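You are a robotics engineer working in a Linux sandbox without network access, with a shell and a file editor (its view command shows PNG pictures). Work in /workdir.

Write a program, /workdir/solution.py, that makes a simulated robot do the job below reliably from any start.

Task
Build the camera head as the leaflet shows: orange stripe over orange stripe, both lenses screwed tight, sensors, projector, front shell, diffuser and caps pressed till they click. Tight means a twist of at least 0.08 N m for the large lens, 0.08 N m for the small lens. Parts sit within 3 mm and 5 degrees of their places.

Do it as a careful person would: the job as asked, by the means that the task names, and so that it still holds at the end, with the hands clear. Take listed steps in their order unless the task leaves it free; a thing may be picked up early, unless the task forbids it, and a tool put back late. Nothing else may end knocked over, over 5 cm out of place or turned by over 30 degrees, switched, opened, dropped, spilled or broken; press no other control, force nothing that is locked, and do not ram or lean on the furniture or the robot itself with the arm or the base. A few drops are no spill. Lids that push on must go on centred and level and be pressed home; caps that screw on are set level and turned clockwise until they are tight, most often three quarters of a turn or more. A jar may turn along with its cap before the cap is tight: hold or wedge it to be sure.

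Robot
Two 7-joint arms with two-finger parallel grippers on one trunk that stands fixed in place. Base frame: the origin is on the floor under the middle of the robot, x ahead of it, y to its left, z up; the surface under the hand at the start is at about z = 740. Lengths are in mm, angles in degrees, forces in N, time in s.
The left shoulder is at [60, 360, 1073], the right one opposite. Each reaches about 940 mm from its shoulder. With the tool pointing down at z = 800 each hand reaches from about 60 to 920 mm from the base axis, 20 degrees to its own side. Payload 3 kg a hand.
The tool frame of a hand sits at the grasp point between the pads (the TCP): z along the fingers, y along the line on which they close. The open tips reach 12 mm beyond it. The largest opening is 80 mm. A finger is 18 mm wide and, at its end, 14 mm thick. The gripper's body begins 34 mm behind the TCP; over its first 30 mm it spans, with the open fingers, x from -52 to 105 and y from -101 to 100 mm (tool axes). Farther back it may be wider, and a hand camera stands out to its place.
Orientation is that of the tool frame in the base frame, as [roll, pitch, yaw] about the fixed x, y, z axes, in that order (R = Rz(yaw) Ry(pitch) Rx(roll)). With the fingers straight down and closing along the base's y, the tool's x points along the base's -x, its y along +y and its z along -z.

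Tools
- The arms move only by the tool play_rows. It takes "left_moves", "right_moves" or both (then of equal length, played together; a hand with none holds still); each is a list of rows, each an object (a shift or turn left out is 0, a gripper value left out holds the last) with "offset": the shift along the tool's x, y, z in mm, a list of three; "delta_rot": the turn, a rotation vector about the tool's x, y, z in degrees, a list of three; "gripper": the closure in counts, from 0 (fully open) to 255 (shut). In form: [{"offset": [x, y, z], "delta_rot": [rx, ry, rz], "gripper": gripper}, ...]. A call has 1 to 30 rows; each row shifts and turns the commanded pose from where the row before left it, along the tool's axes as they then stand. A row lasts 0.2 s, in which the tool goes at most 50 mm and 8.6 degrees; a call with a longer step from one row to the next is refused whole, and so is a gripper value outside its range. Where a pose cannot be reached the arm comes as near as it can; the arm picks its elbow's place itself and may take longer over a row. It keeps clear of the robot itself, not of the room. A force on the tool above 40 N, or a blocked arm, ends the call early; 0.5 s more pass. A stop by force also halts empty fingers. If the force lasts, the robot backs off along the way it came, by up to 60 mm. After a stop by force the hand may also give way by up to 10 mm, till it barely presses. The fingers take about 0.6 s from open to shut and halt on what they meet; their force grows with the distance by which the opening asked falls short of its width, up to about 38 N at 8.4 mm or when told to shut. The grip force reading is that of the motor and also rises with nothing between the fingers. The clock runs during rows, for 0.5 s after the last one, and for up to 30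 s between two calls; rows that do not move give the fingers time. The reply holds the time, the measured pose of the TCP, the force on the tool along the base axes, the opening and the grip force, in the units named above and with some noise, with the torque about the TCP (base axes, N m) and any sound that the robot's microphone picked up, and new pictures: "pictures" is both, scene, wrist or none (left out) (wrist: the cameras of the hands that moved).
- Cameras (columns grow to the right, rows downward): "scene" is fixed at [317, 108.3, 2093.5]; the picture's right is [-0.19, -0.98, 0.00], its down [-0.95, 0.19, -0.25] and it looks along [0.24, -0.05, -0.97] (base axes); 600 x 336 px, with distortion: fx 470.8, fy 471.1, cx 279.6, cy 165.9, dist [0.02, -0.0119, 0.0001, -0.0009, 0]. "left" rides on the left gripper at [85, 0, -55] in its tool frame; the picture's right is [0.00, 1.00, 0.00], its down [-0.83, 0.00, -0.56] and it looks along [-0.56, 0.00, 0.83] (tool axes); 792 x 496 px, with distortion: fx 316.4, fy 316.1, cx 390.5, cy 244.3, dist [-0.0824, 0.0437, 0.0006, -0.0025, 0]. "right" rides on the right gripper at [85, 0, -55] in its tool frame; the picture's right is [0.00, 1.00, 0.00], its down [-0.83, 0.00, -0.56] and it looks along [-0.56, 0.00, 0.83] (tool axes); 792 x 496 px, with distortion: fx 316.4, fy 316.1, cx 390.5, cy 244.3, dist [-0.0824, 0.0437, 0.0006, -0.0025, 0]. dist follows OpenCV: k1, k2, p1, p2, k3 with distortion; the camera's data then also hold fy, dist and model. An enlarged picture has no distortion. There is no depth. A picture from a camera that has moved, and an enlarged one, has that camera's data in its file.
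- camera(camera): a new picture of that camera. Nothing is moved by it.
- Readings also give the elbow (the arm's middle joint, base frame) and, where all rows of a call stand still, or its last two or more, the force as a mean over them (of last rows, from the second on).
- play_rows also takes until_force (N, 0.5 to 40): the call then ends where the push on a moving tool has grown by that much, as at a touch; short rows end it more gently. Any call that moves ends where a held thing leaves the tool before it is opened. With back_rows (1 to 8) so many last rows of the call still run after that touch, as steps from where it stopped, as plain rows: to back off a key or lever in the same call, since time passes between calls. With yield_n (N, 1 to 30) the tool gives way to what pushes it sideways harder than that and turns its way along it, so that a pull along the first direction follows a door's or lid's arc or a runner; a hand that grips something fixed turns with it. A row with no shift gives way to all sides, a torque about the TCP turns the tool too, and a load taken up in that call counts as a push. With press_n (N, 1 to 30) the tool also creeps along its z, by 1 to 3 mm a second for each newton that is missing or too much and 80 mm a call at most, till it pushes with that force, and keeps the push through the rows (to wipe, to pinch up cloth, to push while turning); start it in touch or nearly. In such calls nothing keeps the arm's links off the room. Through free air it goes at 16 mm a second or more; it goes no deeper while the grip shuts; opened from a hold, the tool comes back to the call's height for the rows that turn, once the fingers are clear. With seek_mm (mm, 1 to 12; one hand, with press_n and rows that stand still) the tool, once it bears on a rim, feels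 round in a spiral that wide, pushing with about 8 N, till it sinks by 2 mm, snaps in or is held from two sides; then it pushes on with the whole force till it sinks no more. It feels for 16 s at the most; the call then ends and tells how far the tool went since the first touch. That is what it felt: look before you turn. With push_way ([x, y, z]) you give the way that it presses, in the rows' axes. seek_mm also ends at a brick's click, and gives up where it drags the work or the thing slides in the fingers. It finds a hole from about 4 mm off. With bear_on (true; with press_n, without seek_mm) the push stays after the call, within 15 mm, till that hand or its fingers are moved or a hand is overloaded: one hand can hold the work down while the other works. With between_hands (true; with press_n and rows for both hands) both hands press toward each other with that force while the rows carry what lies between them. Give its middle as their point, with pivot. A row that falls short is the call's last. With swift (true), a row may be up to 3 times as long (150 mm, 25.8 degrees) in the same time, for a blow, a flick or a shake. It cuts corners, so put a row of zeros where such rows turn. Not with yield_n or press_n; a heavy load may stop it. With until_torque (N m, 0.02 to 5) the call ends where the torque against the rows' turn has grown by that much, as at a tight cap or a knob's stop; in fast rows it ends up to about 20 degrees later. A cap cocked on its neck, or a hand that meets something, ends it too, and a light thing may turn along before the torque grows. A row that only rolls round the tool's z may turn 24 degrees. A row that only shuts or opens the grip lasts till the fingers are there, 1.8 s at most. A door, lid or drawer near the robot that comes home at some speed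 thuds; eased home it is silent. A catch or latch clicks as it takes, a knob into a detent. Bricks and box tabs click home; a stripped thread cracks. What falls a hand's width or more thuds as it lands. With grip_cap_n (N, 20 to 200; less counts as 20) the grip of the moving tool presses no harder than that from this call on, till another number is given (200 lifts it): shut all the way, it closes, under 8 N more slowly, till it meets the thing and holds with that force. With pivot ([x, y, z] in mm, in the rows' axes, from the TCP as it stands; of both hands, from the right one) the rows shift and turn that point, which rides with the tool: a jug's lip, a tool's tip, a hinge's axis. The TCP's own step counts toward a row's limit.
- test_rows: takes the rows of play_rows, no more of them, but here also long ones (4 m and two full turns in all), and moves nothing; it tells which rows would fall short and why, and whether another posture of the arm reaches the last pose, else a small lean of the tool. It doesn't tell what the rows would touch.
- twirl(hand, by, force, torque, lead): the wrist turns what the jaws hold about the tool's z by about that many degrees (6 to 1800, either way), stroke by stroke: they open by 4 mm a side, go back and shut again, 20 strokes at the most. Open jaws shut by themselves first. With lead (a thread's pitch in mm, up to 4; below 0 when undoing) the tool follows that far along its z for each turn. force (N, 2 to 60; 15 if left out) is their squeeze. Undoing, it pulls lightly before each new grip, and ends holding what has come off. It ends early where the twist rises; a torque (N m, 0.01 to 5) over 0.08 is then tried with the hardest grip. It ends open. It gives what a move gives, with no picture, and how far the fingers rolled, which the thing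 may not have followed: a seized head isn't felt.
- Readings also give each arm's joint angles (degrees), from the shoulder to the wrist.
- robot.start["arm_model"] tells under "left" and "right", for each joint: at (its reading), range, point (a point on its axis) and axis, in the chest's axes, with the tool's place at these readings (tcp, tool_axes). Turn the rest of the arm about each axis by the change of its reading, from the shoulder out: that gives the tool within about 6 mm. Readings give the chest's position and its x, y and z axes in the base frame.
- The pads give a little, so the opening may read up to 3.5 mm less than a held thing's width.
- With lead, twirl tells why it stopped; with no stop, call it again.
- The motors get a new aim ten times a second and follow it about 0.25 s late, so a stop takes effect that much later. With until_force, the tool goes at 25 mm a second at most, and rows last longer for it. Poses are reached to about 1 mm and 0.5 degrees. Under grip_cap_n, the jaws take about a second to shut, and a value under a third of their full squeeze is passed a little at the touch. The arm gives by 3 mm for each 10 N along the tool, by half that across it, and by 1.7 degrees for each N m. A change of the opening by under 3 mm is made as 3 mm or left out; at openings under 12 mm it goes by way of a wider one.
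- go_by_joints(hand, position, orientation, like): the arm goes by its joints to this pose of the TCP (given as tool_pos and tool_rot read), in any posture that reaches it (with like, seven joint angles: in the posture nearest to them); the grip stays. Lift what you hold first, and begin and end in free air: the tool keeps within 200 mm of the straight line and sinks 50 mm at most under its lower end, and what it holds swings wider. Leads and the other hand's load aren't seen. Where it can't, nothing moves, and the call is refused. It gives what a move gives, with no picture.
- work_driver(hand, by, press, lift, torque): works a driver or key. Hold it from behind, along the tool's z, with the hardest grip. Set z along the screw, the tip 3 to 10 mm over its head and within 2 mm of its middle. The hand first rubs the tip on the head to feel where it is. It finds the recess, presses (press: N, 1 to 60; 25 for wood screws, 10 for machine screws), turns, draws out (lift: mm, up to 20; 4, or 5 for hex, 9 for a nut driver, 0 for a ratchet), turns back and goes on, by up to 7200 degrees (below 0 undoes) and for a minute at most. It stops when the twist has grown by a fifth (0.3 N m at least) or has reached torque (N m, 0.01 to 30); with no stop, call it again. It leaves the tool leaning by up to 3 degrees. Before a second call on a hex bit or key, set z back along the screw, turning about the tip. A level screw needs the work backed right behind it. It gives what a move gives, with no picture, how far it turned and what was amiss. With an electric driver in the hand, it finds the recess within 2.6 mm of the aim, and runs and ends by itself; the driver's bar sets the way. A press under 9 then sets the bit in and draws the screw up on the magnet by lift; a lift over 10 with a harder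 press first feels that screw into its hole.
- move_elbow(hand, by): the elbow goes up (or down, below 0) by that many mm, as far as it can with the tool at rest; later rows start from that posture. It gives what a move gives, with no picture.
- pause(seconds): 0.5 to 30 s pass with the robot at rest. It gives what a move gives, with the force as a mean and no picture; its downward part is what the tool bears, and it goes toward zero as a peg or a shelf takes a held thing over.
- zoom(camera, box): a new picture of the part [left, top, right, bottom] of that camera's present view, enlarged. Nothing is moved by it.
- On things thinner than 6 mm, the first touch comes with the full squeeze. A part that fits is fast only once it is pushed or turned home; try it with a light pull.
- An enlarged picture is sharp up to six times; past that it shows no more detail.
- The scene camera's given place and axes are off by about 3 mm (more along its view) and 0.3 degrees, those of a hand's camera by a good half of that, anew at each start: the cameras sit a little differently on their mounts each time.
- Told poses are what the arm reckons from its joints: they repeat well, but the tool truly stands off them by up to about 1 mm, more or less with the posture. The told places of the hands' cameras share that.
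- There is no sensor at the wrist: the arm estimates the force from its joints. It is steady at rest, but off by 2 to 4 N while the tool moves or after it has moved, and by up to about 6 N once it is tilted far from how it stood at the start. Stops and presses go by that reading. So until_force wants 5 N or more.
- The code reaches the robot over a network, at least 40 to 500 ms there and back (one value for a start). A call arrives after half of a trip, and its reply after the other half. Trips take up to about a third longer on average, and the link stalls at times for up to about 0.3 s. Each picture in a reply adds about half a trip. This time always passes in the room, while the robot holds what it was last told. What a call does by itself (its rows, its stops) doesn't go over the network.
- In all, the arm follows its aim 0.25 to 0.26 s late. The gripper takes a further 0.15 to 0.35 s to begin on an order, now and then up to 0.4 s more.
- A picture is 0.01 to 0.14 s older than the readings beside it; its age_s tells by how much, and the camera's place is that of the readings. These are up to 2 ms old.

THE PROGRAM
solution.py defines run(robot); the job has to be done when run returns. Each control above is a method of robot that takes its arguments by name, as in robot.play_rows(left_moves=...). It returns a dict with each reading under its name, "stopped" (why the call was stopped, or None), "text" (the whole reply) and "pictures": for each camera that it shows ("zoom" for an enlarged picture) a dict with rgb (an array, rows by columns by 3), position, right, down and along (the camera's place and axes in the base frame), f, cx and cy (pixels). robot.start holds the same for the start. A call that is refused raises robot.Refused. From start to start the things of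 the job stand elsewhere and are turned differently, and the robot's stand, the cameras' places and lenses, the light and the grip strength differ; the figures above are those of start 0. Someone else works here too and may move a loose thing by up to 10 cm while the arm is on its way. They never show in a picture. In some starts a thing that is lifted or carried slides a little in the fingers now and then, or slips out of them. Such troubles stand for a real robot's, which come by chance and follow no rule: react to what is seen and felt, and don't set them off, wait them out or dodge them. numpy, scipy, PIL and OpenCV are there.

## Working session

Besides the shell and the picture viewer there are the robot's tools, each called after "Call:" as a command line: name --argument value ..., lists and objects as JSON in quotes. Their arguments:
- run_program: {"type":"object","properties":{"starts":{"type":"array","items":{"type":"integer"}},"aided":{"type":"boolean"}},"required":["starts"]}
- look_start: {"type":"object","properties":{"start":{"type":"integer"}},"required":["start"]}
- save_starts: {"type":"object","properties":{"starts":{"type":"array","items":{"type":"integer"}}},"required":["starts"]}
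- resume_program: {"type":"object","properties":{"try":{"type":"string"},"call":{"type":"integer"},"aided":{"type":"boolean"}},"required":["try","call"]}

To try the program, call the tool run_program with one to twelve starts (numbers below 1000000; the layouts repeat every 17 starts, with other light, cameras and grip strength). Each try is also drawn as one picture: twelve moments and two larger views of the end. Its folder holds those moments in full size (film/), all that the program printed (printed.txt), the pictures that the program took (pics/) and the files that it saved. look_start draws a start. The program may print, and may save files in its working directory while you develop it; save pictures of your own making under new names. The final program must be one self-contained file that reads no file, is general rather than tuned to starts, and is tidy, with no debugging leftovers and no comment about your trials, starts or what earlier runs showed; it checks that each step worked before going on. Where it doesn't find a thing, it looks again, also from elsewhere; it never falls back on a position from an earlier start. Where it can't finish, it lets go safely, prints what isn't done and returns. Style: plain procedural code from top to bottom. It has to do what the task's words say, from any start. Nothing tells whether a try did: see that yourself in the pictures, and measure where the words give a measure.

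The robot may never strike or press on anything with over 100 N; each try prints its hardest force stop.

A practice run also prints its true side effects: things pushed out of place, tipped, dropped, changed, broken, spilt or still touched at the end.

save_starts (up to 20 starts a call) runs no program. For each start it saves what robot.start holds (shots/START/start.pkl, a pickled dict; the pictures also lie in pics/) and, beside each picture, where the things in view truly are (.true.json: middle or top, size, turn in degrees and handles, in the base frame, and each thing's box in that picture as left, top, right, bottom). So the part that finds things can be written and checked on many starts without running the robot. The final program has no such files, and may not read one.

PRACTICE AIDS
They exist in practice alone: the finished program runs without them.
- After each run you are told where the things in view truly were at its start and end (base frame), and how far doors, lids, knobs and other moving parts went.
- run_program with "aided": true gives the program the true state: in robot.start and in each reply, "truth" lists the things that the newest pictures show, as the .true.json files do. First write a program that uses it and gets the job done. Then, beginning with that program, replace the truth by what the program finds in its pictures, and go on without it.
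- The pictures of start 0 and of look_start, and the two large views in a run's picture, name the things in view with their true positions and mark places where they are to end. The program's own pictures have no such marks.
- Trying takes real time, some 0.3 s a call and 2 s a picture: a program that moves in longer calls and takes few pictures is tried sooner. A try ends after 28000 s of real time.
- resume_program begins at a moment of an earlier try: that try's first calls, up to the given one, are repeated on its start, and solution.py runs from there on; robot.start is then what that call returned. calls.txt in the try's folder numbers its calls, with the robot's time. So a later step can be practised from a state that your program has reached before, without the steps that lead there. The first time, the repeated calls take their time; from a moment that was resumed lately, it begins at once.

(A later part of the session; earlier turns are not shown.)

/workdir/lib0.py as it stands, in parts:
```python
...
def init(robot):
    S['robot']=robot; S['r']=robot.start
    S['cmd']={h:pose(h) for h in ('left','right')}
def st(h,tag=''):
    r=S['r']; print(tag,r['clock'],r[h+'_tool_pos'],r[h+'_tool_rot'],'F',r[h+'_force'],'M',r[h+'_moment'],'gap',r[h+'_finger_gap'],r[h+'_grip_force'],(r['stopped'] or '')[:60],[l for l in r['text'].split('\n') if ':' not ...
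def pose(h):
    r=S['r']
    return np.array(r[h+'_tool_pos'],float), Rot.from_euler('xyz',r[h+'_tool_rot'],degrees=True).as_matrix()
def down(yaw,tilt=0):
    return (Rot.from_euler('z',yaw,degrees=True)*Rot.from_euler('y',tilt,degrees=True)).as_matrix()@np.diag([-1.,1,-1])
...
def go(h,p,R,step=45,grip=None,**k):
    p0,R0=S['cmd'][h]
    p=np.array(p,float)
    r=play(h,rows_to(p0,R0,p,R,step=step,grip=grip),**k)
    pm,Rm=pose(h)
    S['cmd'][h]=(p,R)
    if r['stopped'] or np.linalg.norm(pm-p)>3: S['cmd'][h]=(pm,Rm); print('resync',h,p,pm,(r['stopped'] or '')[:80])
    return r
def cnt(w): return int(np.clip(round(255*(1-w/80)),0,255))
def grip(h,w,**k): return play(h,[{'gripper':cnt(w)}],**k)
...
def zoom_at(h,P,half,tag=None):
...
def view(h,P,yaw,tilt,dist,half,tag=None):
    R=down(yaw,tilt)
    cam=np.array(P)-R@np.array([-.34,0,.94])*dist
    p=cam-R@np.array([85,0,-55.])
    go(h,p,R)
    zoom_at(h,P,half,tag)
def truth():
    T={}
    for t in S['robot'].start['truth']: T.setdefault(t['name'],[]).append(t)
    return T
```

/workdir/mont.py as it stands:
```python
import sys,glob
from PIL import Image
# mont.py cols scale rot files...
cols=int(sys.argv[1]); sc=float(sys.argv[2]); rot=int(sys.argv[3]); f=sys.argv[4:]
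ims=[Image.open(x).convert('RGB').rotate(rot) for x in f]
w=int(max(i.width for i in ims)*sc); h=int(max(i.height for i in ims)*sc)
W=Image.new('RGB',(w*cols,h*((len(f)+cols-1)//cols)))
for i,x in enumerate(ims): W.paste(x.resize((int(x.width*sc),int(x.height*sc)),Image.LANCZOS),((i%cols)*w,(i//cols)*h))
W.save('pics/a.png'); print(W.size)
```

View /workdir/pics/a.png

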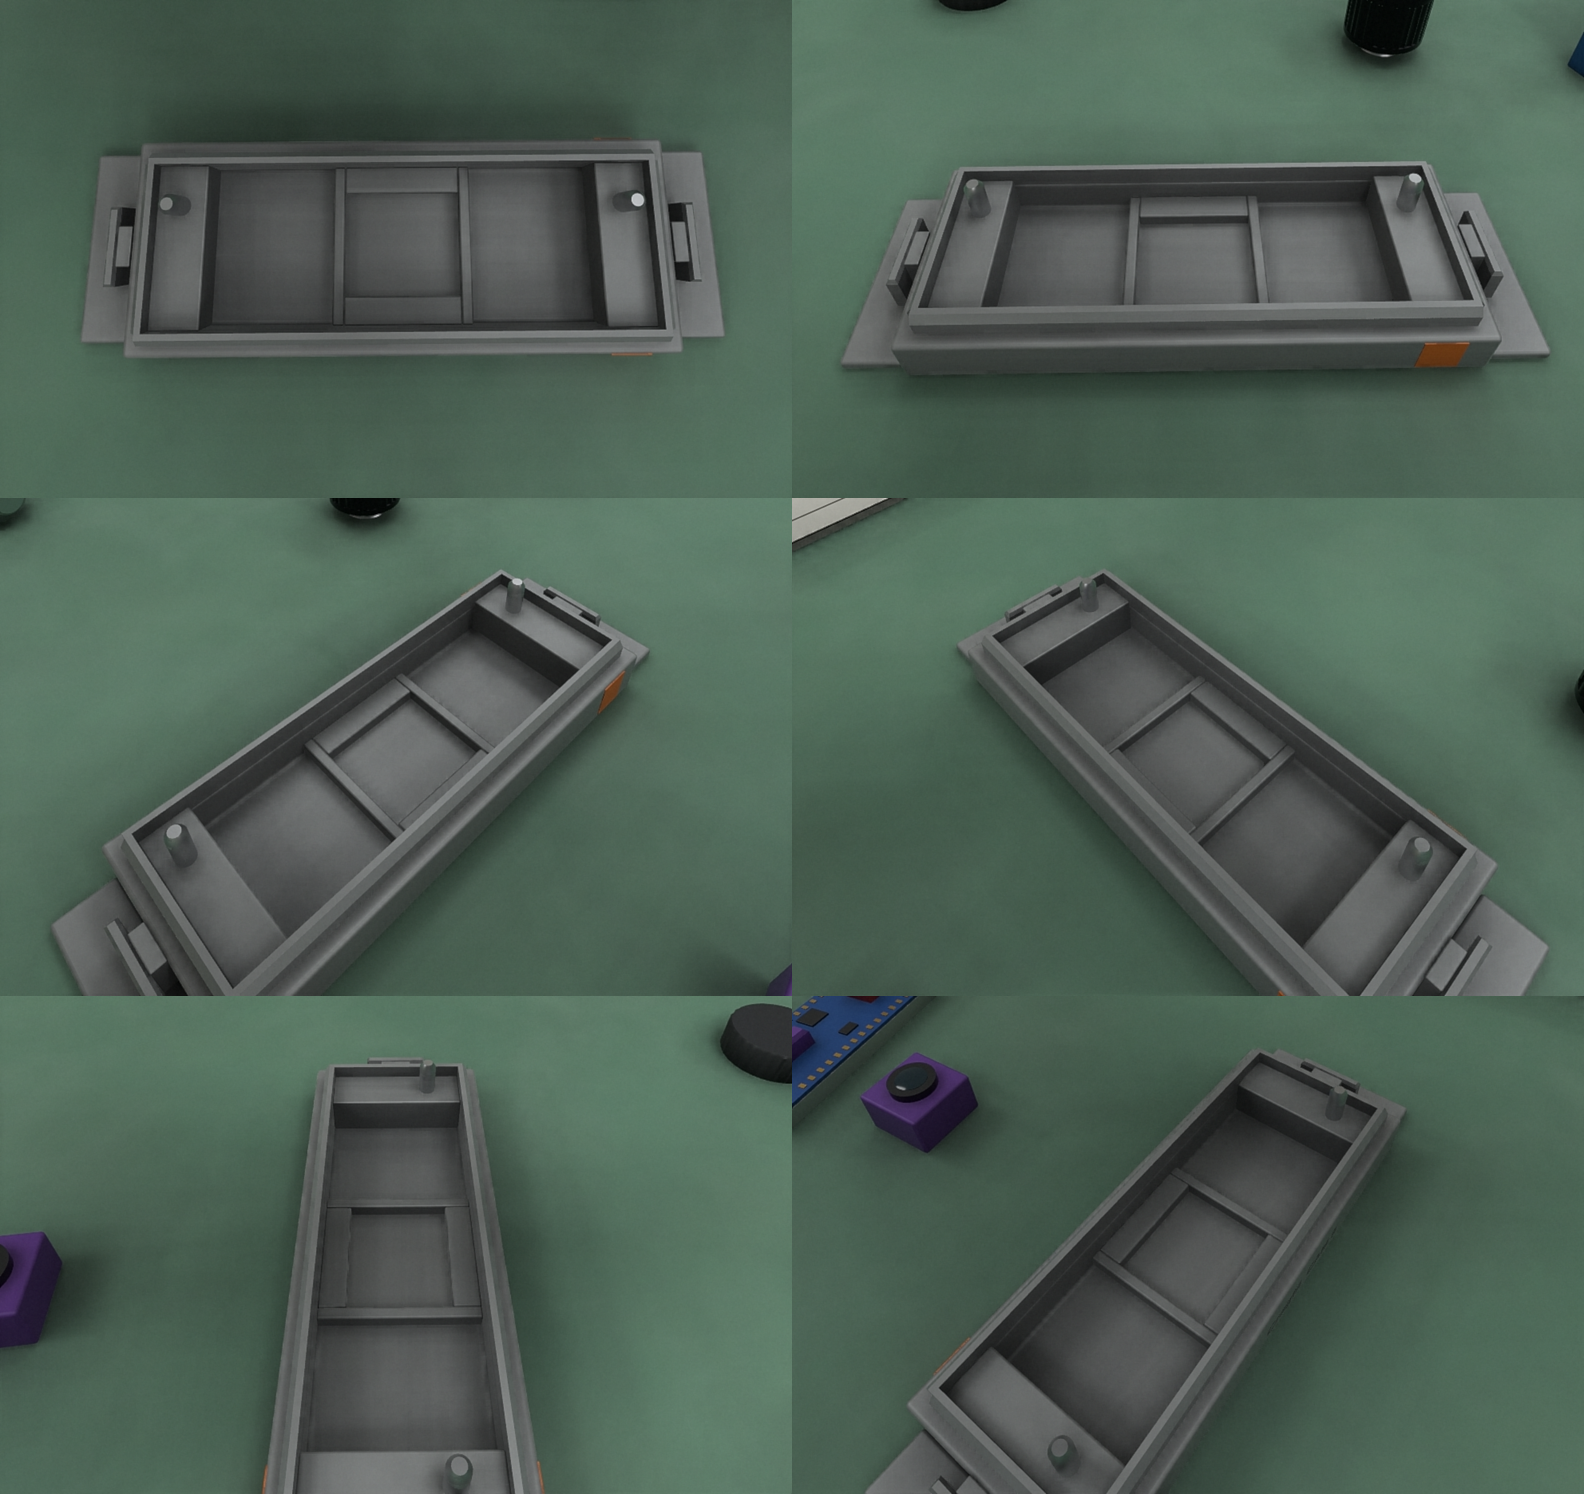

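```bash
cd /workdir; cat > tri.py <<'E'
import pickle,glob,numpy as np,sys
def ray(pic,u,v):
    d=pic['along']+pic['right']*(u-pic['cx'])/pic['f']+pic['down']*(v-pic['cy'])/pic['f']
    return pic['position'],d/np.linalg.norm(d)
def tri(rays):
    A=np.zeros((3,3));b=np.zeros(3)
    for p,d in rays: M=np.eye(3)-np.outer(d,d);A+=M;b+=M@p
    X=np.linalg.solve(A,b); return X,max(np.linalg.norm(np.cross(X-p,d)) for p,d in rays)
def local(X,c,yaw):
    a=np.radians(yaw);d=X-c
    return np.array([d[0]*np.cos(a)+d[1]*np.sin(a),-d[0]*np.sin(a)+d[1]*np.cos(a),d[2]])
if __name__=='__main__':
  V=[pickle.load(open(f,'rb'))['pic'] for f in sorted(glob.glob('runs/007_start17/v_00[1-6]*'))]
  pts={'foot nl':[(81,341),(842,364)],'foot nr':[(724,335),(1549,352)],'foot fl':[(100,156),(907,200)],'foot fr':[(702,153),(1478,193)],
  'sh nl':[(125,357),(893,345)],'sh nr':[(682,351),(1500,336)],'rin nl':[(141,331),(918,311)],'rin nr':[(666,327),(1472,304)],'rin fl':[(154,165),(964,173)],'rin fr':[(647,161),(1420,168)],
  'rout nl':[(134,337),(909,317)],'rout nr':[(673,334),(1482,311)],'pin l':[(166,204),(972,184),(176,832),(1089,581)],'pin r':[(637,200),(1416,178),(517,582),(1422,844)],
  'ledge l':[(210,166),(1012,182)],'ledge r':[(595,163),(1375,176)],'rib lo':[(335,170),(1131,198)],'rib li':[(346,170),(1140,198)],'rib ri':[(457,169),(1247,197)],'pk l':[(346,193),(1139,217)],'pk r':[(459,192),(1249,215)],
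  'floor':[(217,170),(1019,205)],'T nl':[(104,286),(888,290)],'T fl':[(111,208),(911,219)],'T nr':[(701,281),(1503,281)],'stripe a':[(612,354),(1420,344)],'stripe b':[(652,354),(1469,343)]}
  for k,l in pts.items():
    X,e=tri([ray(V[x//792+2*(y//498)],791-x%792,497-y%498) for x,y in l])
    print(f'{k:9s}',local(X,np.array([718,29,740]),-6.5).round(1),round(e,2))
E
python3 tri.py
```

```text
foot nl   [84.7 25.6  3.2] 0.27
foot nr   [-85.7  25.4   3.6] 0.33
foot fl   [ 84.9 -23.6   3.3] 0.21
foot fr   [-85.9 -23.1   3.8] 0.19
sh nl     [67.7 27.5 16. ] 0.05
sh nr     [-69.2  27.3  15.6] 0.25
rin nl    [63.2 21.2 19.1] 0.01
rin nr    [-64.3  21.2  18.9] 0.49
rin fl    [ 62.8 -19.   20.3] 0.2
rin fr    [-63.6 -19.1  20. ] 0.27
rout nl   [64.8 22.5 19. ] 0.0
rout nr   [-65.9  22.9  18.7] 0.42
pin l     [56.6 -9.6 26.6] 1.96
pin r     [-57.4  -9.1  27.5] 1.45
ledge l   [ 50.1 -19.   16.1] 0.17
ledge r   [-51.4 -19.   16.9] 0.0
rib lo    [ 17.5 -18.5   9.2] 0.13
rib li    [ 14.7 -18.5   9.2] 0.09
rib ri    [-15.8 -18.5   8.9] 0.04
pk l      [ 14.7 -12.3   8.5] 0.13
pk r      [-16.1 -12.3   8.8] 0.12
floor     [ 50.5 -19.1   6. ] 0.37
T nl      [76.2 11.1 11.5] 0.38
T fl      [75.7 -8.5 13.9] 0.06
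T nr      [-77.6  11.1  11.7] 0.33
stripe a  [-51.7  28.1  14. ] 0.8
stripe b  [-62.2  28.2  14.2] 0.24
```

```bash
cd /workdir; cat lib0.py > solution.py; cat >> solution.py <<'E'
def run(robot):
    init(robot); T=truth()
    go('right',[520,-400,1000],down(0))
    for h,P in (('left',[450,420,900]),('right',[450,-420,900])):
        for w in (70,40,12):
            go(h,P,down(0),grip=cnt(w)); grip(h,w)
            p,_=pose(h); zoom_at(h,p,(w/2+24)/1.6,'fing%d'%w); st(h)
        grip(h,80)
    go('right',[520,-400,1000],down(0))
    for n,half,tag in [('camera back shell',70,'back'),('circuit board',50,'board'),('depth sensor',22,'sensor'),('copper heat block',25,'block'),('end bumper',38,'bumper')]:
        t=T[n][-1]; print(t)
        for yaw,tilt in [(-97,20),(-130,-15),(-60,-20),(10,-20),(70,-10)]:
            view('left',t['centre'],yaw,tilt,175,half,tag)
    go('left',[500,450,1020],down(0))
    for n,half,tag in [('camera front shell',62,'front'),('large lens',28,'llens'),('small lens',22,'slens'),('large lens cap',24,'lcap'),('small lens cap',22,'scap'),('projector diffuser',22,'diff')]:
        t=T[n][-1]; print(t)
        for yaw,tilt in [(0,20),(90,-25),(0,-25),(-80,-10)]:
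            view('right',t['centre'],yaw,tilt,200,half,tag)
E
cat > core.py <<'E'
import numpy as np
import cv2
from scipy.spatial.transform import Rotation

X, Y, Z = np.eye(3)


def frame(p=(0, 0, 0), yaw=0.0, pitch=0.0):
    T = np.eye(4)
    T[:3, :3] = Rotation.from_euler('yz', [pitch, yaw], degrees=True).as_matrix()
    T[:3, 3] = p
    return T


def twist(d):
    T = np.eye(4)
    T[:3, :3] = Rotation.from_rotvec(np.radians(d[3:])).as_matrix()
    T[:3, 3] = d[:3]
    return T


def untwist(T):
    return np.r_[T[:3, 3], np.degrees(Rotation.from_matrix(T[:3, :3]).as_rotvec())]


inv = np.linalg.inv


def apply(T, P):
    return np.asarray(P, float) @ T[:3, :3].T + T[:3, 3]


def unit(v):
    return v / np.maximum(np.linalg.norm(v, axis=-1, keepdims=True), 1e-9)


def yaw_of(T):
    return np.degrees(np.arctan2(T[1, 0], T[0, 0]))


def wrap(angle, period=360.0):
    return (angle + period / 2) % period - period / 2


def line(p, q, n1, n2, r=0.0, n=10):
    """Samples of an edge between two faces with normals n1 and n2, rounded by r."""
    p, q = np.array(p, float), np.array(q, float)
    s = np.linspace(0.08, 0.92, n)[:, None]
    one = np.ones((n, 1))
    return np.hstack([p + s * (q - p) - r * (n1 + n2), one * unit(q - p), one * n1, one * n2, one * r])


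def rect(hx, hy, z, face=1, side=1, r=0.0, at=(0, 0), n=(10, 10)):
    """A level rectangle: the rim of a top (face 1) or a bottom, of a block (side 1), a pocket (-1) or a mark (0)."""
    x, y = at
    up = face * Z
    out = []
    for s in (-1, 1):
        out.append(line((x - hx, y + s * hy, z), (x + hx, y + s * hy, z), s * side * Y if side else up, up, r, n[0]))
        out.append(line((x + s * hx, y - hy, z), (x + s * hx, y + hy, z), s * side * X if side else up, up, r, n[1]))
    return np.vstack(out)


def posts(hx, hy, z0, z1, r=0.0, at=(0, 0), n=5):
    x, y = at
    return np.vstack([line((x + a * hx, y + b * hy, z0), (x + a * hx, y + b * hy, z1), a * X, b * Y, r, n)
                      for a in (-1, 1) for b in (-1, 1)])


def ring(radius, z, face=1, side=1, r=0.0, at=(0, 0), n=40):
    a = np.linspace(0, 2 * np.pi, n, endpoint=False)
    out = np.stack([np.cos(a), np.sin(a), 0 * a], 1)
    up = np.ones((n, 1)) * face * Z
    n1 = side * out if side else up
    return np.hstack([np.r_[at, z] + radius * out - r * (n1 + up), np.cross(Z, out), n1, up, np.full((n, 1), r)])


def box(hx, hy, z0, z1, at=(0, 0)):
    return np.array([at[0], at[1], hx, hy, z0, z1, 0], float)


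def drum(radius, z0, z1, at=(0, 0)):
    return np.array([at[0], at[1], radius, radius, z0, z1, 1], float)


def shape(solids, *edges):
    return {'solids': np.array(solids), 'edges': np.vstack(edges)}


def project(pic, P):
    C = apply(inv(pic['T']), P)
    depth = np.maximum(C[..., 2], 1.0)
    return np.stack([pic['f'] * C[..., 0] / depth + pic['cx'], pic['f'] * C[..., 1] / depth + pic['cy']], -1)


def hidden(P, eye, solids, T, grow):
    """Which of the points P the solids at pose T hide from the eye."""
    P, eye = apply(inv(T), P), apply(inv(T), eye)
    d = eye - P
    d[np.abs(d) < 1e-6] = 1e-6
    out = np.zeros(len(P), bool)
    for x, y, hx, hy, z0, z1, is_round in solids:
        a = (np.array([x - hx, y - hy, z0]) - grow - P) / d
        b = (np.array([x + hx, y + hy, z1]) + grow - P) / d
        near, far = np.minimum(a, b).max(1), np.maximum(a, b).min(1)
        if is_round:
            e = P[:, :2] - (x, y)
            dd = (d[:, :2] ** 2).sum(1)
            mid = -(e * d[:, :2]).sum(1) / dd
            half = mid ** 2 - ((e ** 2).sum(1) - (hx + grow) ** 2) / dd
            root = np.sqrt(np.maximum(half, 0))
            near, far = np.maximum(near, mid - root), np.minimum(far, mid + root)
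        out |= (np.maximum(near, 0) < np.minimum(far, 1))
    return out


def contour(model, eye):
    """Points, directions and weights of the model's edges as they show from the eye (all in the model's frame)."""
    E = model['edges']
    P, t, n1, n2, r = E[:, :3], E[:, 3:6], E[:, 6:9], E[:, 9:12], E[:, 12:]
    v = unit(eye - P)
    a, b = (n1 * v).sum(1) > 0, (n2 * v).sum(1) > 0
    n = unit(np.cross(t, v))
    n *= np.sign((n * (n1 + n2)).sum(1, keepdims=True))
    crease = a & b
    n[crease] = unit(n1 + n2)[crease]
    weight = np.where(crease & (r[:, 0] > 0), 0.3, 1.0) * (a | b)
    P, t, weight = [P + r * n], [t], [weight]
    for x, y, radius, _, z0, z1, is_round in model['solids']:
        if is_round:
            e = eye[:2] - (x, y)
            spread = np.arccos(min(radius / max(np.linalg.norm(e), 1e-6), 1.0))
            z = np.linspace(z0 + 1, z1 - 1, 2 + int(round((z1 - z0) / 2.5 + 0.01)))
            for angle in np.arctan2(e[1], e[0]) + np.array([-spread, spread]):
                P.append(np.stack([0 * z + x + radius * np.cos(angle), 0 * z + y + radius * np.sin(angle), z], 1))
                t.append(np.tile(Z, (len(z), 1)))
                weight.append(np.full(len(z), float(spread > 0.3)))
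    return np.vstack(P), np.vstack(t), np.concatenate(weight)


def visible_edges(pic, model, T, others):
    eye = pic['T'][:3, 3]
    P, t, weight = contour(model, apply(inv(T), eye))
    W = apply(T, P)
    uv = project(pic, W)
    height, width = pic['tone'].shape[:2]
    keep = (weight > 0) & (uv[:, 0] > 4) & (uv[:, 0] < width - 5) & (uv[:, 1] > 4) & (uv[:, 1] < height - 5)
    keep &= ~hidden(W, eye, model['solids'], T, -0.45)
    for solids, at in others:
        keep &= ~hidden(W, eye, solids, at, 0.8)
    along = project(pic, apply(T, P + t)) - uv
    scale = pic['f'] / np.linalg.norm(W - eye, axis=1)
    keep &= np.linalg.norm(along, axis=1) > 0.25 * scale
    normal = unit(along)[:, ::-1] * (1, -1)
    return keep, P, uv, normal, weight, scale


def edge_profiles(pic, uv, normal, reach):
    """Strength of the picture's colour change across each edge sample, from -reach to reach pixels."""
    s = np.arange(-reach - 1, reach + 2)
    tangent = normal[:, ::-1] * (1, -1)
    total = 0
    for k in (-3, -1.5, 0, 1.5, 3):
        at = (uv + k * tangent)[:, None] + s[None, :, None] * normal[:, None]
        total = total + cv2.remap(pic['tone'], at.astype(np.float32), None, cv2.INTER_LINEAR, borderMode=cv2.BORDER_REPLICATE)
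    return np.linalg.norm(total[:, 2:] - total[:, :-2], axis=2) / 5


def nearest_edges(strength, sigma):
    reach = strength.shape[1] // 2
    s = np.arange(-reach, reach + 1)
    peak = np.zeros_like(strength, bool)
    peak[:, 1:-1] = (strength[:, 1:-1] >= strength[:, :-2]) & (strength[:, 1:-1] > strength[:, 2:])
    score = peak * strength / (strength + 25) * np.exp(-0.5 * (s / sigma[:, None]) ** 2)
    best = np.clip(score.argmax(1), 1, 2 * reach - 1)
    i = np.arange(len(best))
    a, b, c = strength[i, best - 1], strength[i, best], strength[i, best + 1]
    offset = s[best] + np.clip(0.5 * (a - c) / np.minimum(a - 2 * b + c, -1e-6), -0.5, 0.5)
    return offset, b ** 2 / (b ** 2 + 25) * (score.max(1) > 0)


def tone_of(rgb):
    return cv2.GaussianBlur(np.sqrt(rgb.astype(np.float32) + 8) * 20, (0, 0), 0.9)
E
```

```text
(no output)
```

Call:
run_program --starts '[0]' --aided true

```text
start 0: the program ran to its end; ended at 175 s after 121 calls; force stops 0; side effects: none; picture: runs/008_start0/film.png
truly, at the start (base frame, mm): camera back shell middle [718.0, 29.0, 753.0], turned -7.0 degrees; copper heat block middle [474.0, -2.0, 746.0], turned 94.0 degrees; circuit board middle [750.0, 194.0, 747.0], turned 8.0 degrees; end bumper middle [541.0, -41.0, 762.0], turned 106.0 degrees; end bumper middle [564.0, 168.0, 762.0], turned -131.0 degrees; depth sensor middle [720.0, 133.0, 749.0], turned -90.0 degrees; dot projector middle [791.0, 265.0, 749.0], turned 62.0 degrees; colour sensor middle [661.0, 256.0, 749.0], turned 67.0 degrees; camera front shell middle [584.0, -250.0, 758.0], turned -91.0 degrees; large lens middle [632.0, -64.0, 758.0], turned -105.0 degrees; large lens cap middle [795.0, -126.0, 746.0], turned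 -75.0 degrees; small lens middle [734.0, -182.0, 752.0], turned 104.0 degrees; small lens cap middle [791.0, -242.0, 746.0], turned 155.0 degrees; projector diffuser middle [731.0, -232.0, 747.0], turned -118.0 degrees
truly, at the end (base frame, mm): camera back shell middle [718.0, 29.0, 753.0], turned -7.0 degrees; copper heat block middle [474.0, -2.0, 746.0], turned 94.0 degrees; circuit board middle [750.0, 194.0, 747.0], turned 8.0 degrees; end bumper middle [541.0, -41.0, 762.0], turned 106.0 degrees; end bumper middle [564.0, 168.0, 762.0], turned -131.0 degrees; depth sensor middle [720.0, 133.0, 749.0], turned -90.0 degrees; dot projector middle [791.0, 265.0, 749.0], turned 62.0 degrees; colour sensor middle [661.0, 256.0, 749.0], turned 67.0 degrees; camera front shell middle [584.0, -250.0, 758.0], turned -91.0 degrees; large lens middle [632.0, -64.0, 758.0], turned -105.0 degrees; large lens cap middle [795.0, -126.0, 746.0], turned -75.0 degrees; small lens middle [734.0, -182.0, 752.0], turned 104.0 degrees; small lens cap middle [791.0, -242.0, 746.0], turned 155.0 degrees; projector diffuser middle [731.0, -232.0, 747.0], turned -118.0 degrees; leaflet middle [994.0, 68.0, 873.0], turned -91.0 degrees; notebook middle [998.0, -540.0, 746.0], turned -96.0 degrees
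.9] F [1.0, -0.2, 2.7] M [-0.07, -0.01, -0.03] gap 70.0 0.1  []
 7.9 [450.2, 419.9, 900.3] [-180.0, -0.1, -179.9] F [0.9, -0.2, 2.7] M [-0.06, -0.01, -0.02] gap 40.0 0.1  []
 10.1 [450.2, 419.9, 900.2] [-180.0, -0.1, -179.9] F [0.9, -0.2, 2.7] M [-0.04, 0.0, -0.02] gap 12.0 0.1  []
 14.2 [450.4, -419.6, 899.6] [-180.0, 0.0, 180.0] F [0.3, 0.7, 2.4] M [0.04, 0.1, 0.01] gap 70.0 0.1  []
 16.7 [450.5, -419.6, 899.6] [-180.0, 0.0, 180.0] F [0.4, 0.8, 2.4] M [0.04, 0.12, 0.0] gap 40.0 0.1  []
 18.7 [450.5, -419.6, 899.6] [-180.0, 0.0, 180.0] F [0.5, 0.7, 2.2] M [0.04, 0.12, 0.0] gap 12.0 0.1  []
{'name': 'camera back shell', 'centre': [718.0, 29.0, 753.0], 'size': [172.0, 54.0, 27.0], 'yaw': -7.0, 'tilt': 0, 'foot_top_z': [740.0, 767.0]}
{'name': 'circuit board', 'centre': [750.0, 194.0, 747.0], 'size': [125.0, 36.0, 15.0], 'yaw': 8.0, 'tilt': 0, 'foot_top_z': [740.0, 755.0]}
{'name': 'depth sensor', 'centre': [720.0, 133.0, 749.0], 'size': [24.0, 24.0, 18.0], 'yaw': -90.0, 'tilt': 0, 'foot_top_z': [740.0, 758.0]}
{'name': 'copper heat block', 'centre': [474.0, -2.0, 746.0], 'size': [30.0, 26.0, 12.0], 'yaw': 94.0, 'tilt': 0, 'foot_top_z': [740.0, 752.0]}
{'name': 'end bumper', 'centre': [564.0, 168.0, 762.0], 'size': [16.0, 50.0, 44.0], 'yaw': -131.0, 'tilt': 0, 'foot_top_z': [740.0, 784.0]}
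{'name': 'camera front shell', 'centre': [584.0, -250.0, 758.0], 'size': [153.0, 54.0, 36.0], 'yaw': -91.0, 'tilt': 0, 'foot_top_z': [740.0, 776.0]}
{'name': 'large lens', 'centre': [632.0, -64.0, 758.0], 'size': [30.0, 30.0, 36.0], 'yaw': -105.0, 'tilt': 0, 'foot_top_z': [740.0, 776.0]}
{'name': 'small lens', 'centre': [734.0, -182.0, 752.0], 'size': [24.0, 24.0, 30.0], 'yaw': 104.0, 'tilt': 90, 'foot_top_z': [740.0, 764.0]}
resync right [ 795.46345362 -182.          871.16477613] [ 777.8 -172.3  873.4] 
{'name': 'large lens cap', 'centre': [795.0, -126.0, 746.0], 'size': [36.0, 36.0, 12.0], 'yaw': -75.0, 'tilt': 0, 'foot_top_z': [740.0, 752.0]}
resync right [ 856.46345362 -126.          865.16477613] [ 803.1 -145.9  874.4] 
{'name': 'small lens cap', 'centre': [791.0, -242.0, 746.0], 'size': [30.0, 30.0, 12.0], 'yaw': 155.0, 'tilt': 0, 'foot_top_z': [740.0, 752.0]}
resync right [ 852.46345362 -242.          865.16477613] [ 820.3 -176.5  872.4] 
{'name': 'projector diffuser', 'centre': [731.0, -232.0, 747.0], 'size': [18.0, 18.0, 15.0], 'yaw': -118.0, 'tilt': 0, 'foot_top_z': [740.0, 755.0]}
resync right [ 792.46345362 -232.          866.16477613] [ 790.6 -233.4  868.6]
```

```bash
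cd /workdir; d=$(ls -d runs/*|tail -1); echo $d; f=($d/pics/*zoom.png); python3 mont.py 2 1 180 ${f[@]:0:4}
```

```text
runs/008_start0
(1584, 996)
```

View /workdir/pics/a.png

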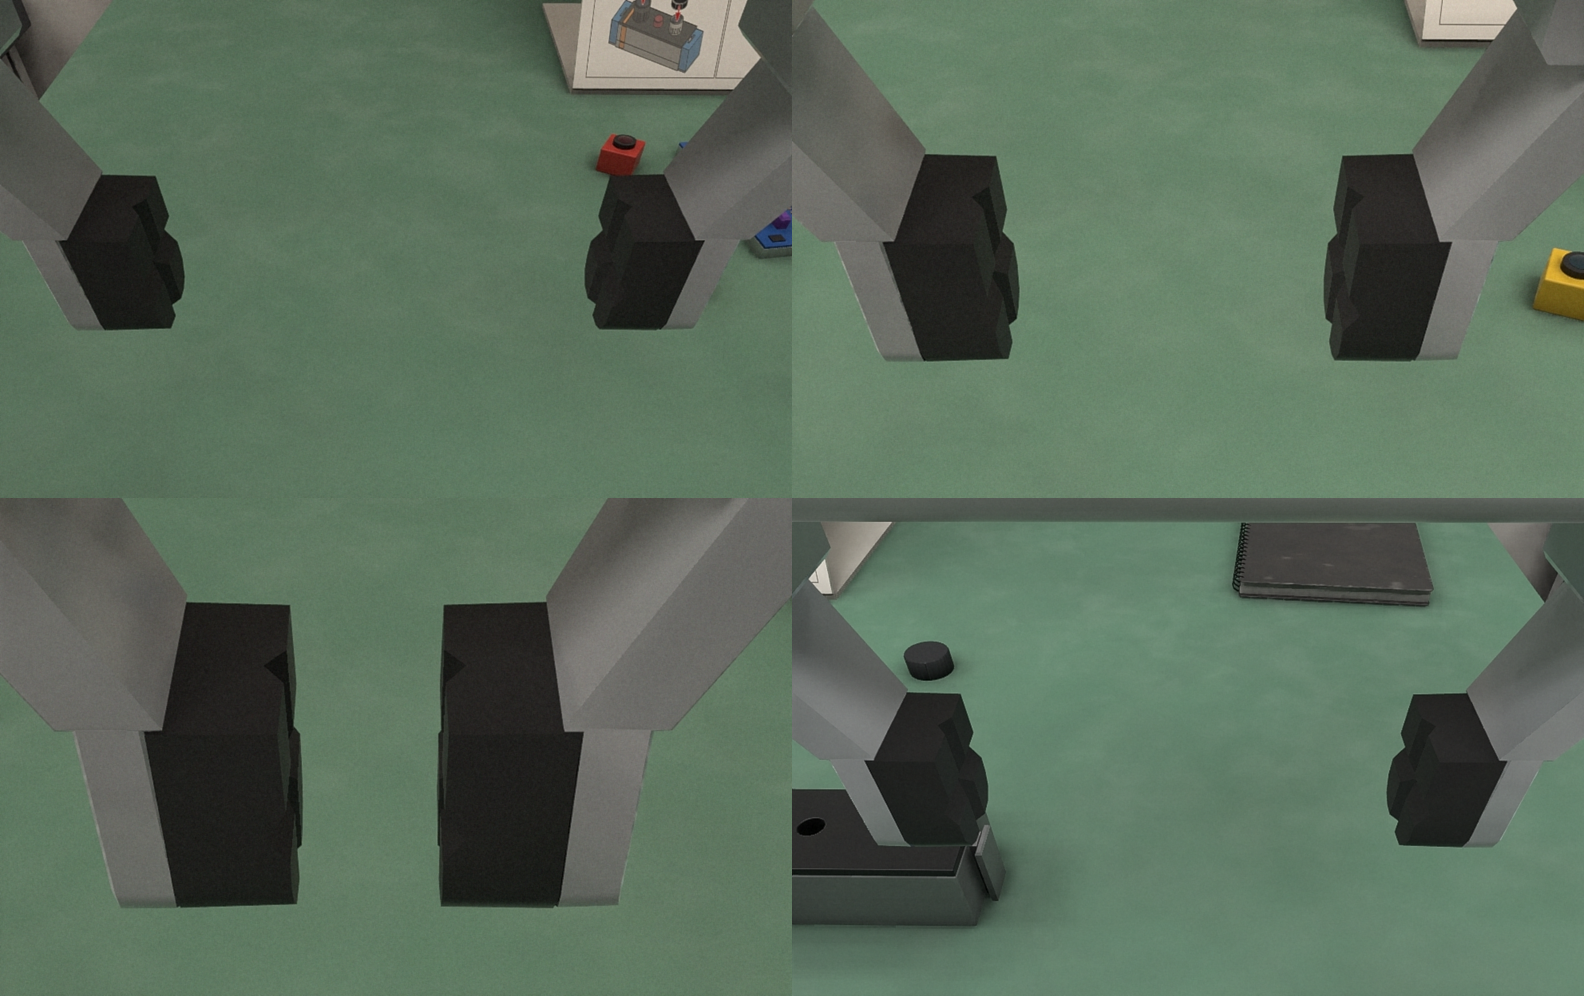

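```bash
cd /workdir; cat > off.py <<'E'
from core import *
import pickle,glob
from PIL import Image
A=np.arctan2(85,125)
MOUNT=np.eye(4); MOUNT[:3,0]=Y; MOUNT[:3,1]=[-np.cos(A),0,-np.sin(A)]; MOUNT[:3,2]=[-np.sin(A),0,np.cos(A)]; MOUNT[:3,3]=[85,0,-55]
def load(pat):
    out=[]
    for f in sorted(glob.glob(pat)):
        d=pickle.load(open(f,'rb')); p=dict(d['pic'])
        T=np.eye(4); T[:3,:3]=Rotation.from_matrix(np.stack([p['right'],p['down'],p['along']],1)).as_matrix(); T[:3,3]=p['position']
        p['tool']=T@inv(MOUNT); p['T']=T; p['tone']=tone_of(p['rgb']); p['hand']=d['hand']; p['tag']=d['tag']; p['d']=d
        out.append(p)
    return out
def bundle(views,build,P0,prior,sig=(1.5,1,.7,.5,.35,.3,.3,.3)):
    names=list(P0); x=np.array([P0[k] for k in names],float); x0=x.copy()
    pr=np.array([prior.get(k,prior.get(k.rstrip('0123456789'),3.)) for k in names])
    def state(x,i):
        pic,model,T,others=build(dict(zip(names,x)),i,views[i]); return pic,model,T,others
    for s in sig:
        H=np.diag(1/pr**2); g=(x0-x)/pr**2; res=[]
        for i in range(len(views)):
            pic,model,T,others=state(x,i)
            keep,P,uv,n,w,sc=visible_edges(pic,model,T,others)
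            e,q=nearest_edges(edge_profiles(pic,uv[keep],n[keep],int(3*s*sc[keep].mean())+3),s*sc[keep])
            e=e/sc[keep]; wt=w[keep]*q/(1+(e/(0.5*s))**2)/0.3**2
            J=[]
            for k in range(len(x)):
                xx=x.copy(); xx[k]+=1e-3; p2,m2,T2,_=state(xx,i)
                P2=contour(m2,apply(inv(T2),p2['T'][:3,3]))[0]
                J.append(((project(p2,apply(T2,P2))-uv)*n).sum(1)[keep]/sc[keep]/1e-3)
            J=np.clip(np.array(J).T,-5,5); H+=J.T@(J*wt[:,None]); g+=J.T@(wt*e); res.append((np.abs(e)<.25).mean())
            views[i]['dbg']=(uv[keep],n[keep],e,sc[keep],w[keep])
        x+=np.linalg.solve(H,g)
    sd=np.sqrt(np.diag(inv(H)))
    print('inl',np.round(res,2)); print(' '.join(f'{k}={v:.2f}'+(f'(±{e:.1f})' if e>.15 else '') for k,v,e in zip(names,x,sd)))
    return dict(zip(names,x))
def draw(views,cols=2,sc=1):
    ims=[]
    for v in views:
        im=np.ascontiguousarray((np.sqrt(v['rgb']/255.)*255).astype(np.uint8)); uv,n,e,s,w=v['dbg']
        for p,ee,ww in zip(uv,e,w): cv2.circle(im,tuple((p*16).astype(int)),20,(0,255,0) if abs(ee)<.25 else (255,0,0),-1,cv2.LINE_AA,4)
        ims.append(cv2.resize(cv2.resize(im[::-1,::-1],(792,498)),None,fx=sc,fy=sc,interpolation=cv2.INTER_AREA))
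    while len(ims)%cols: ims.append(0*ims[0])
    Image.fromarray(np.vstack([np.hstack(ims[i:i+cols]) for i in range(0,len(ims),cols)])).save('pics/a.png')
def pads(gap,w=9,zt=-6.5,zb=12,yt=9,yn=9,wn=None):
    E=[]
    for s in (-1,1):
        g=gap/2
        E+=[line((-w,s*(g+1.5),zt),(-w,s*(g+yt-.5),zt),-X,-Z,n=14),line((w,s*(g+1.5),zb),(w,s*(g+yn+2),zb),X,Z,n=14),
            line((-w,s*(g+yt),zt),(w,s*(g+yt),zt),-Z,-Z,n=14),line((w,s*(g+yn),zt),(w,s*(g+yn),zb),X,X,n=14),line((w,s*(g+1.5),zt),(w,s*(g+yt),zt),X,-Z,n=6)]
    return shape([box(1,1,-200,-199)],*E)
E
cat > f1.py <<'E'
from off import *
V=load('runs/008_start0/v_*fing*')
for v in V: print(untwist(inv(frame(v['d']['tool'][0])@np.block([[v['d']['tool'][1],np.zeros((3,1))],[np.zeros((1,3)),1]]))@v['tool']).round(2))
def build(p,i,v):
    h=v['hand'][0]; C=twist(np.array([p[h+k] for k in 'xyzabc']))
    pic=dict(v,T=frame(MOUNT[:3,3])@C@frame(-MOUNT[:3,3])@MOUNT)
    return pic,pads(int(v['tag'][4:]),p['w'],p['zt'],12,p['yt'],p['yn']),np.eye(4),[]
P={h+k:0 for h in 'lr' for k in 'xyzabc'}; P.update(w=9,zt=-6.5,yt=9,yn=9)
pr={h+k:.15 for h in 'lr' for k in 'abc'}
bundle(V,build,P,pr,sig=(3,2,2,1.5,1,.7,.5,.3,.2,.2)); draw(V,3,.7)
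E
python3 f1.py
```

```text
[-0.08 -0.99 -0.97  0.07 -0.08  0.04]
[-0.17 -0.99 -0.85  0.07 -0.07  0.04]
[-0.16 -0.99 -0.95  0.07 -0.07  0.04]
[ 0.76  0.51 -0.07  0.08 -0.05  0.01]
[ 0.86  0.51 -0.07  0.07 -0.05  0.01]
[ 0.86  0.51 -0.07  0.08 -0.05  0.01]
inl [0.99 0.99 1.   0.93 0.99 1.  ]
lx=0.01(±0.2) ly=-2.27(±0.2) lz=3.73(±0.2) la=-0.02 lb=0.07 lc=0.01 rx=-2.08(±0.2) ry=-0.47(±0.2) rz=1.80(±0.2) ra=0.05 rb=0.03 rc=-0.05 w=8.73 zt=-3.05 yt=8.14 yn=9.32
```

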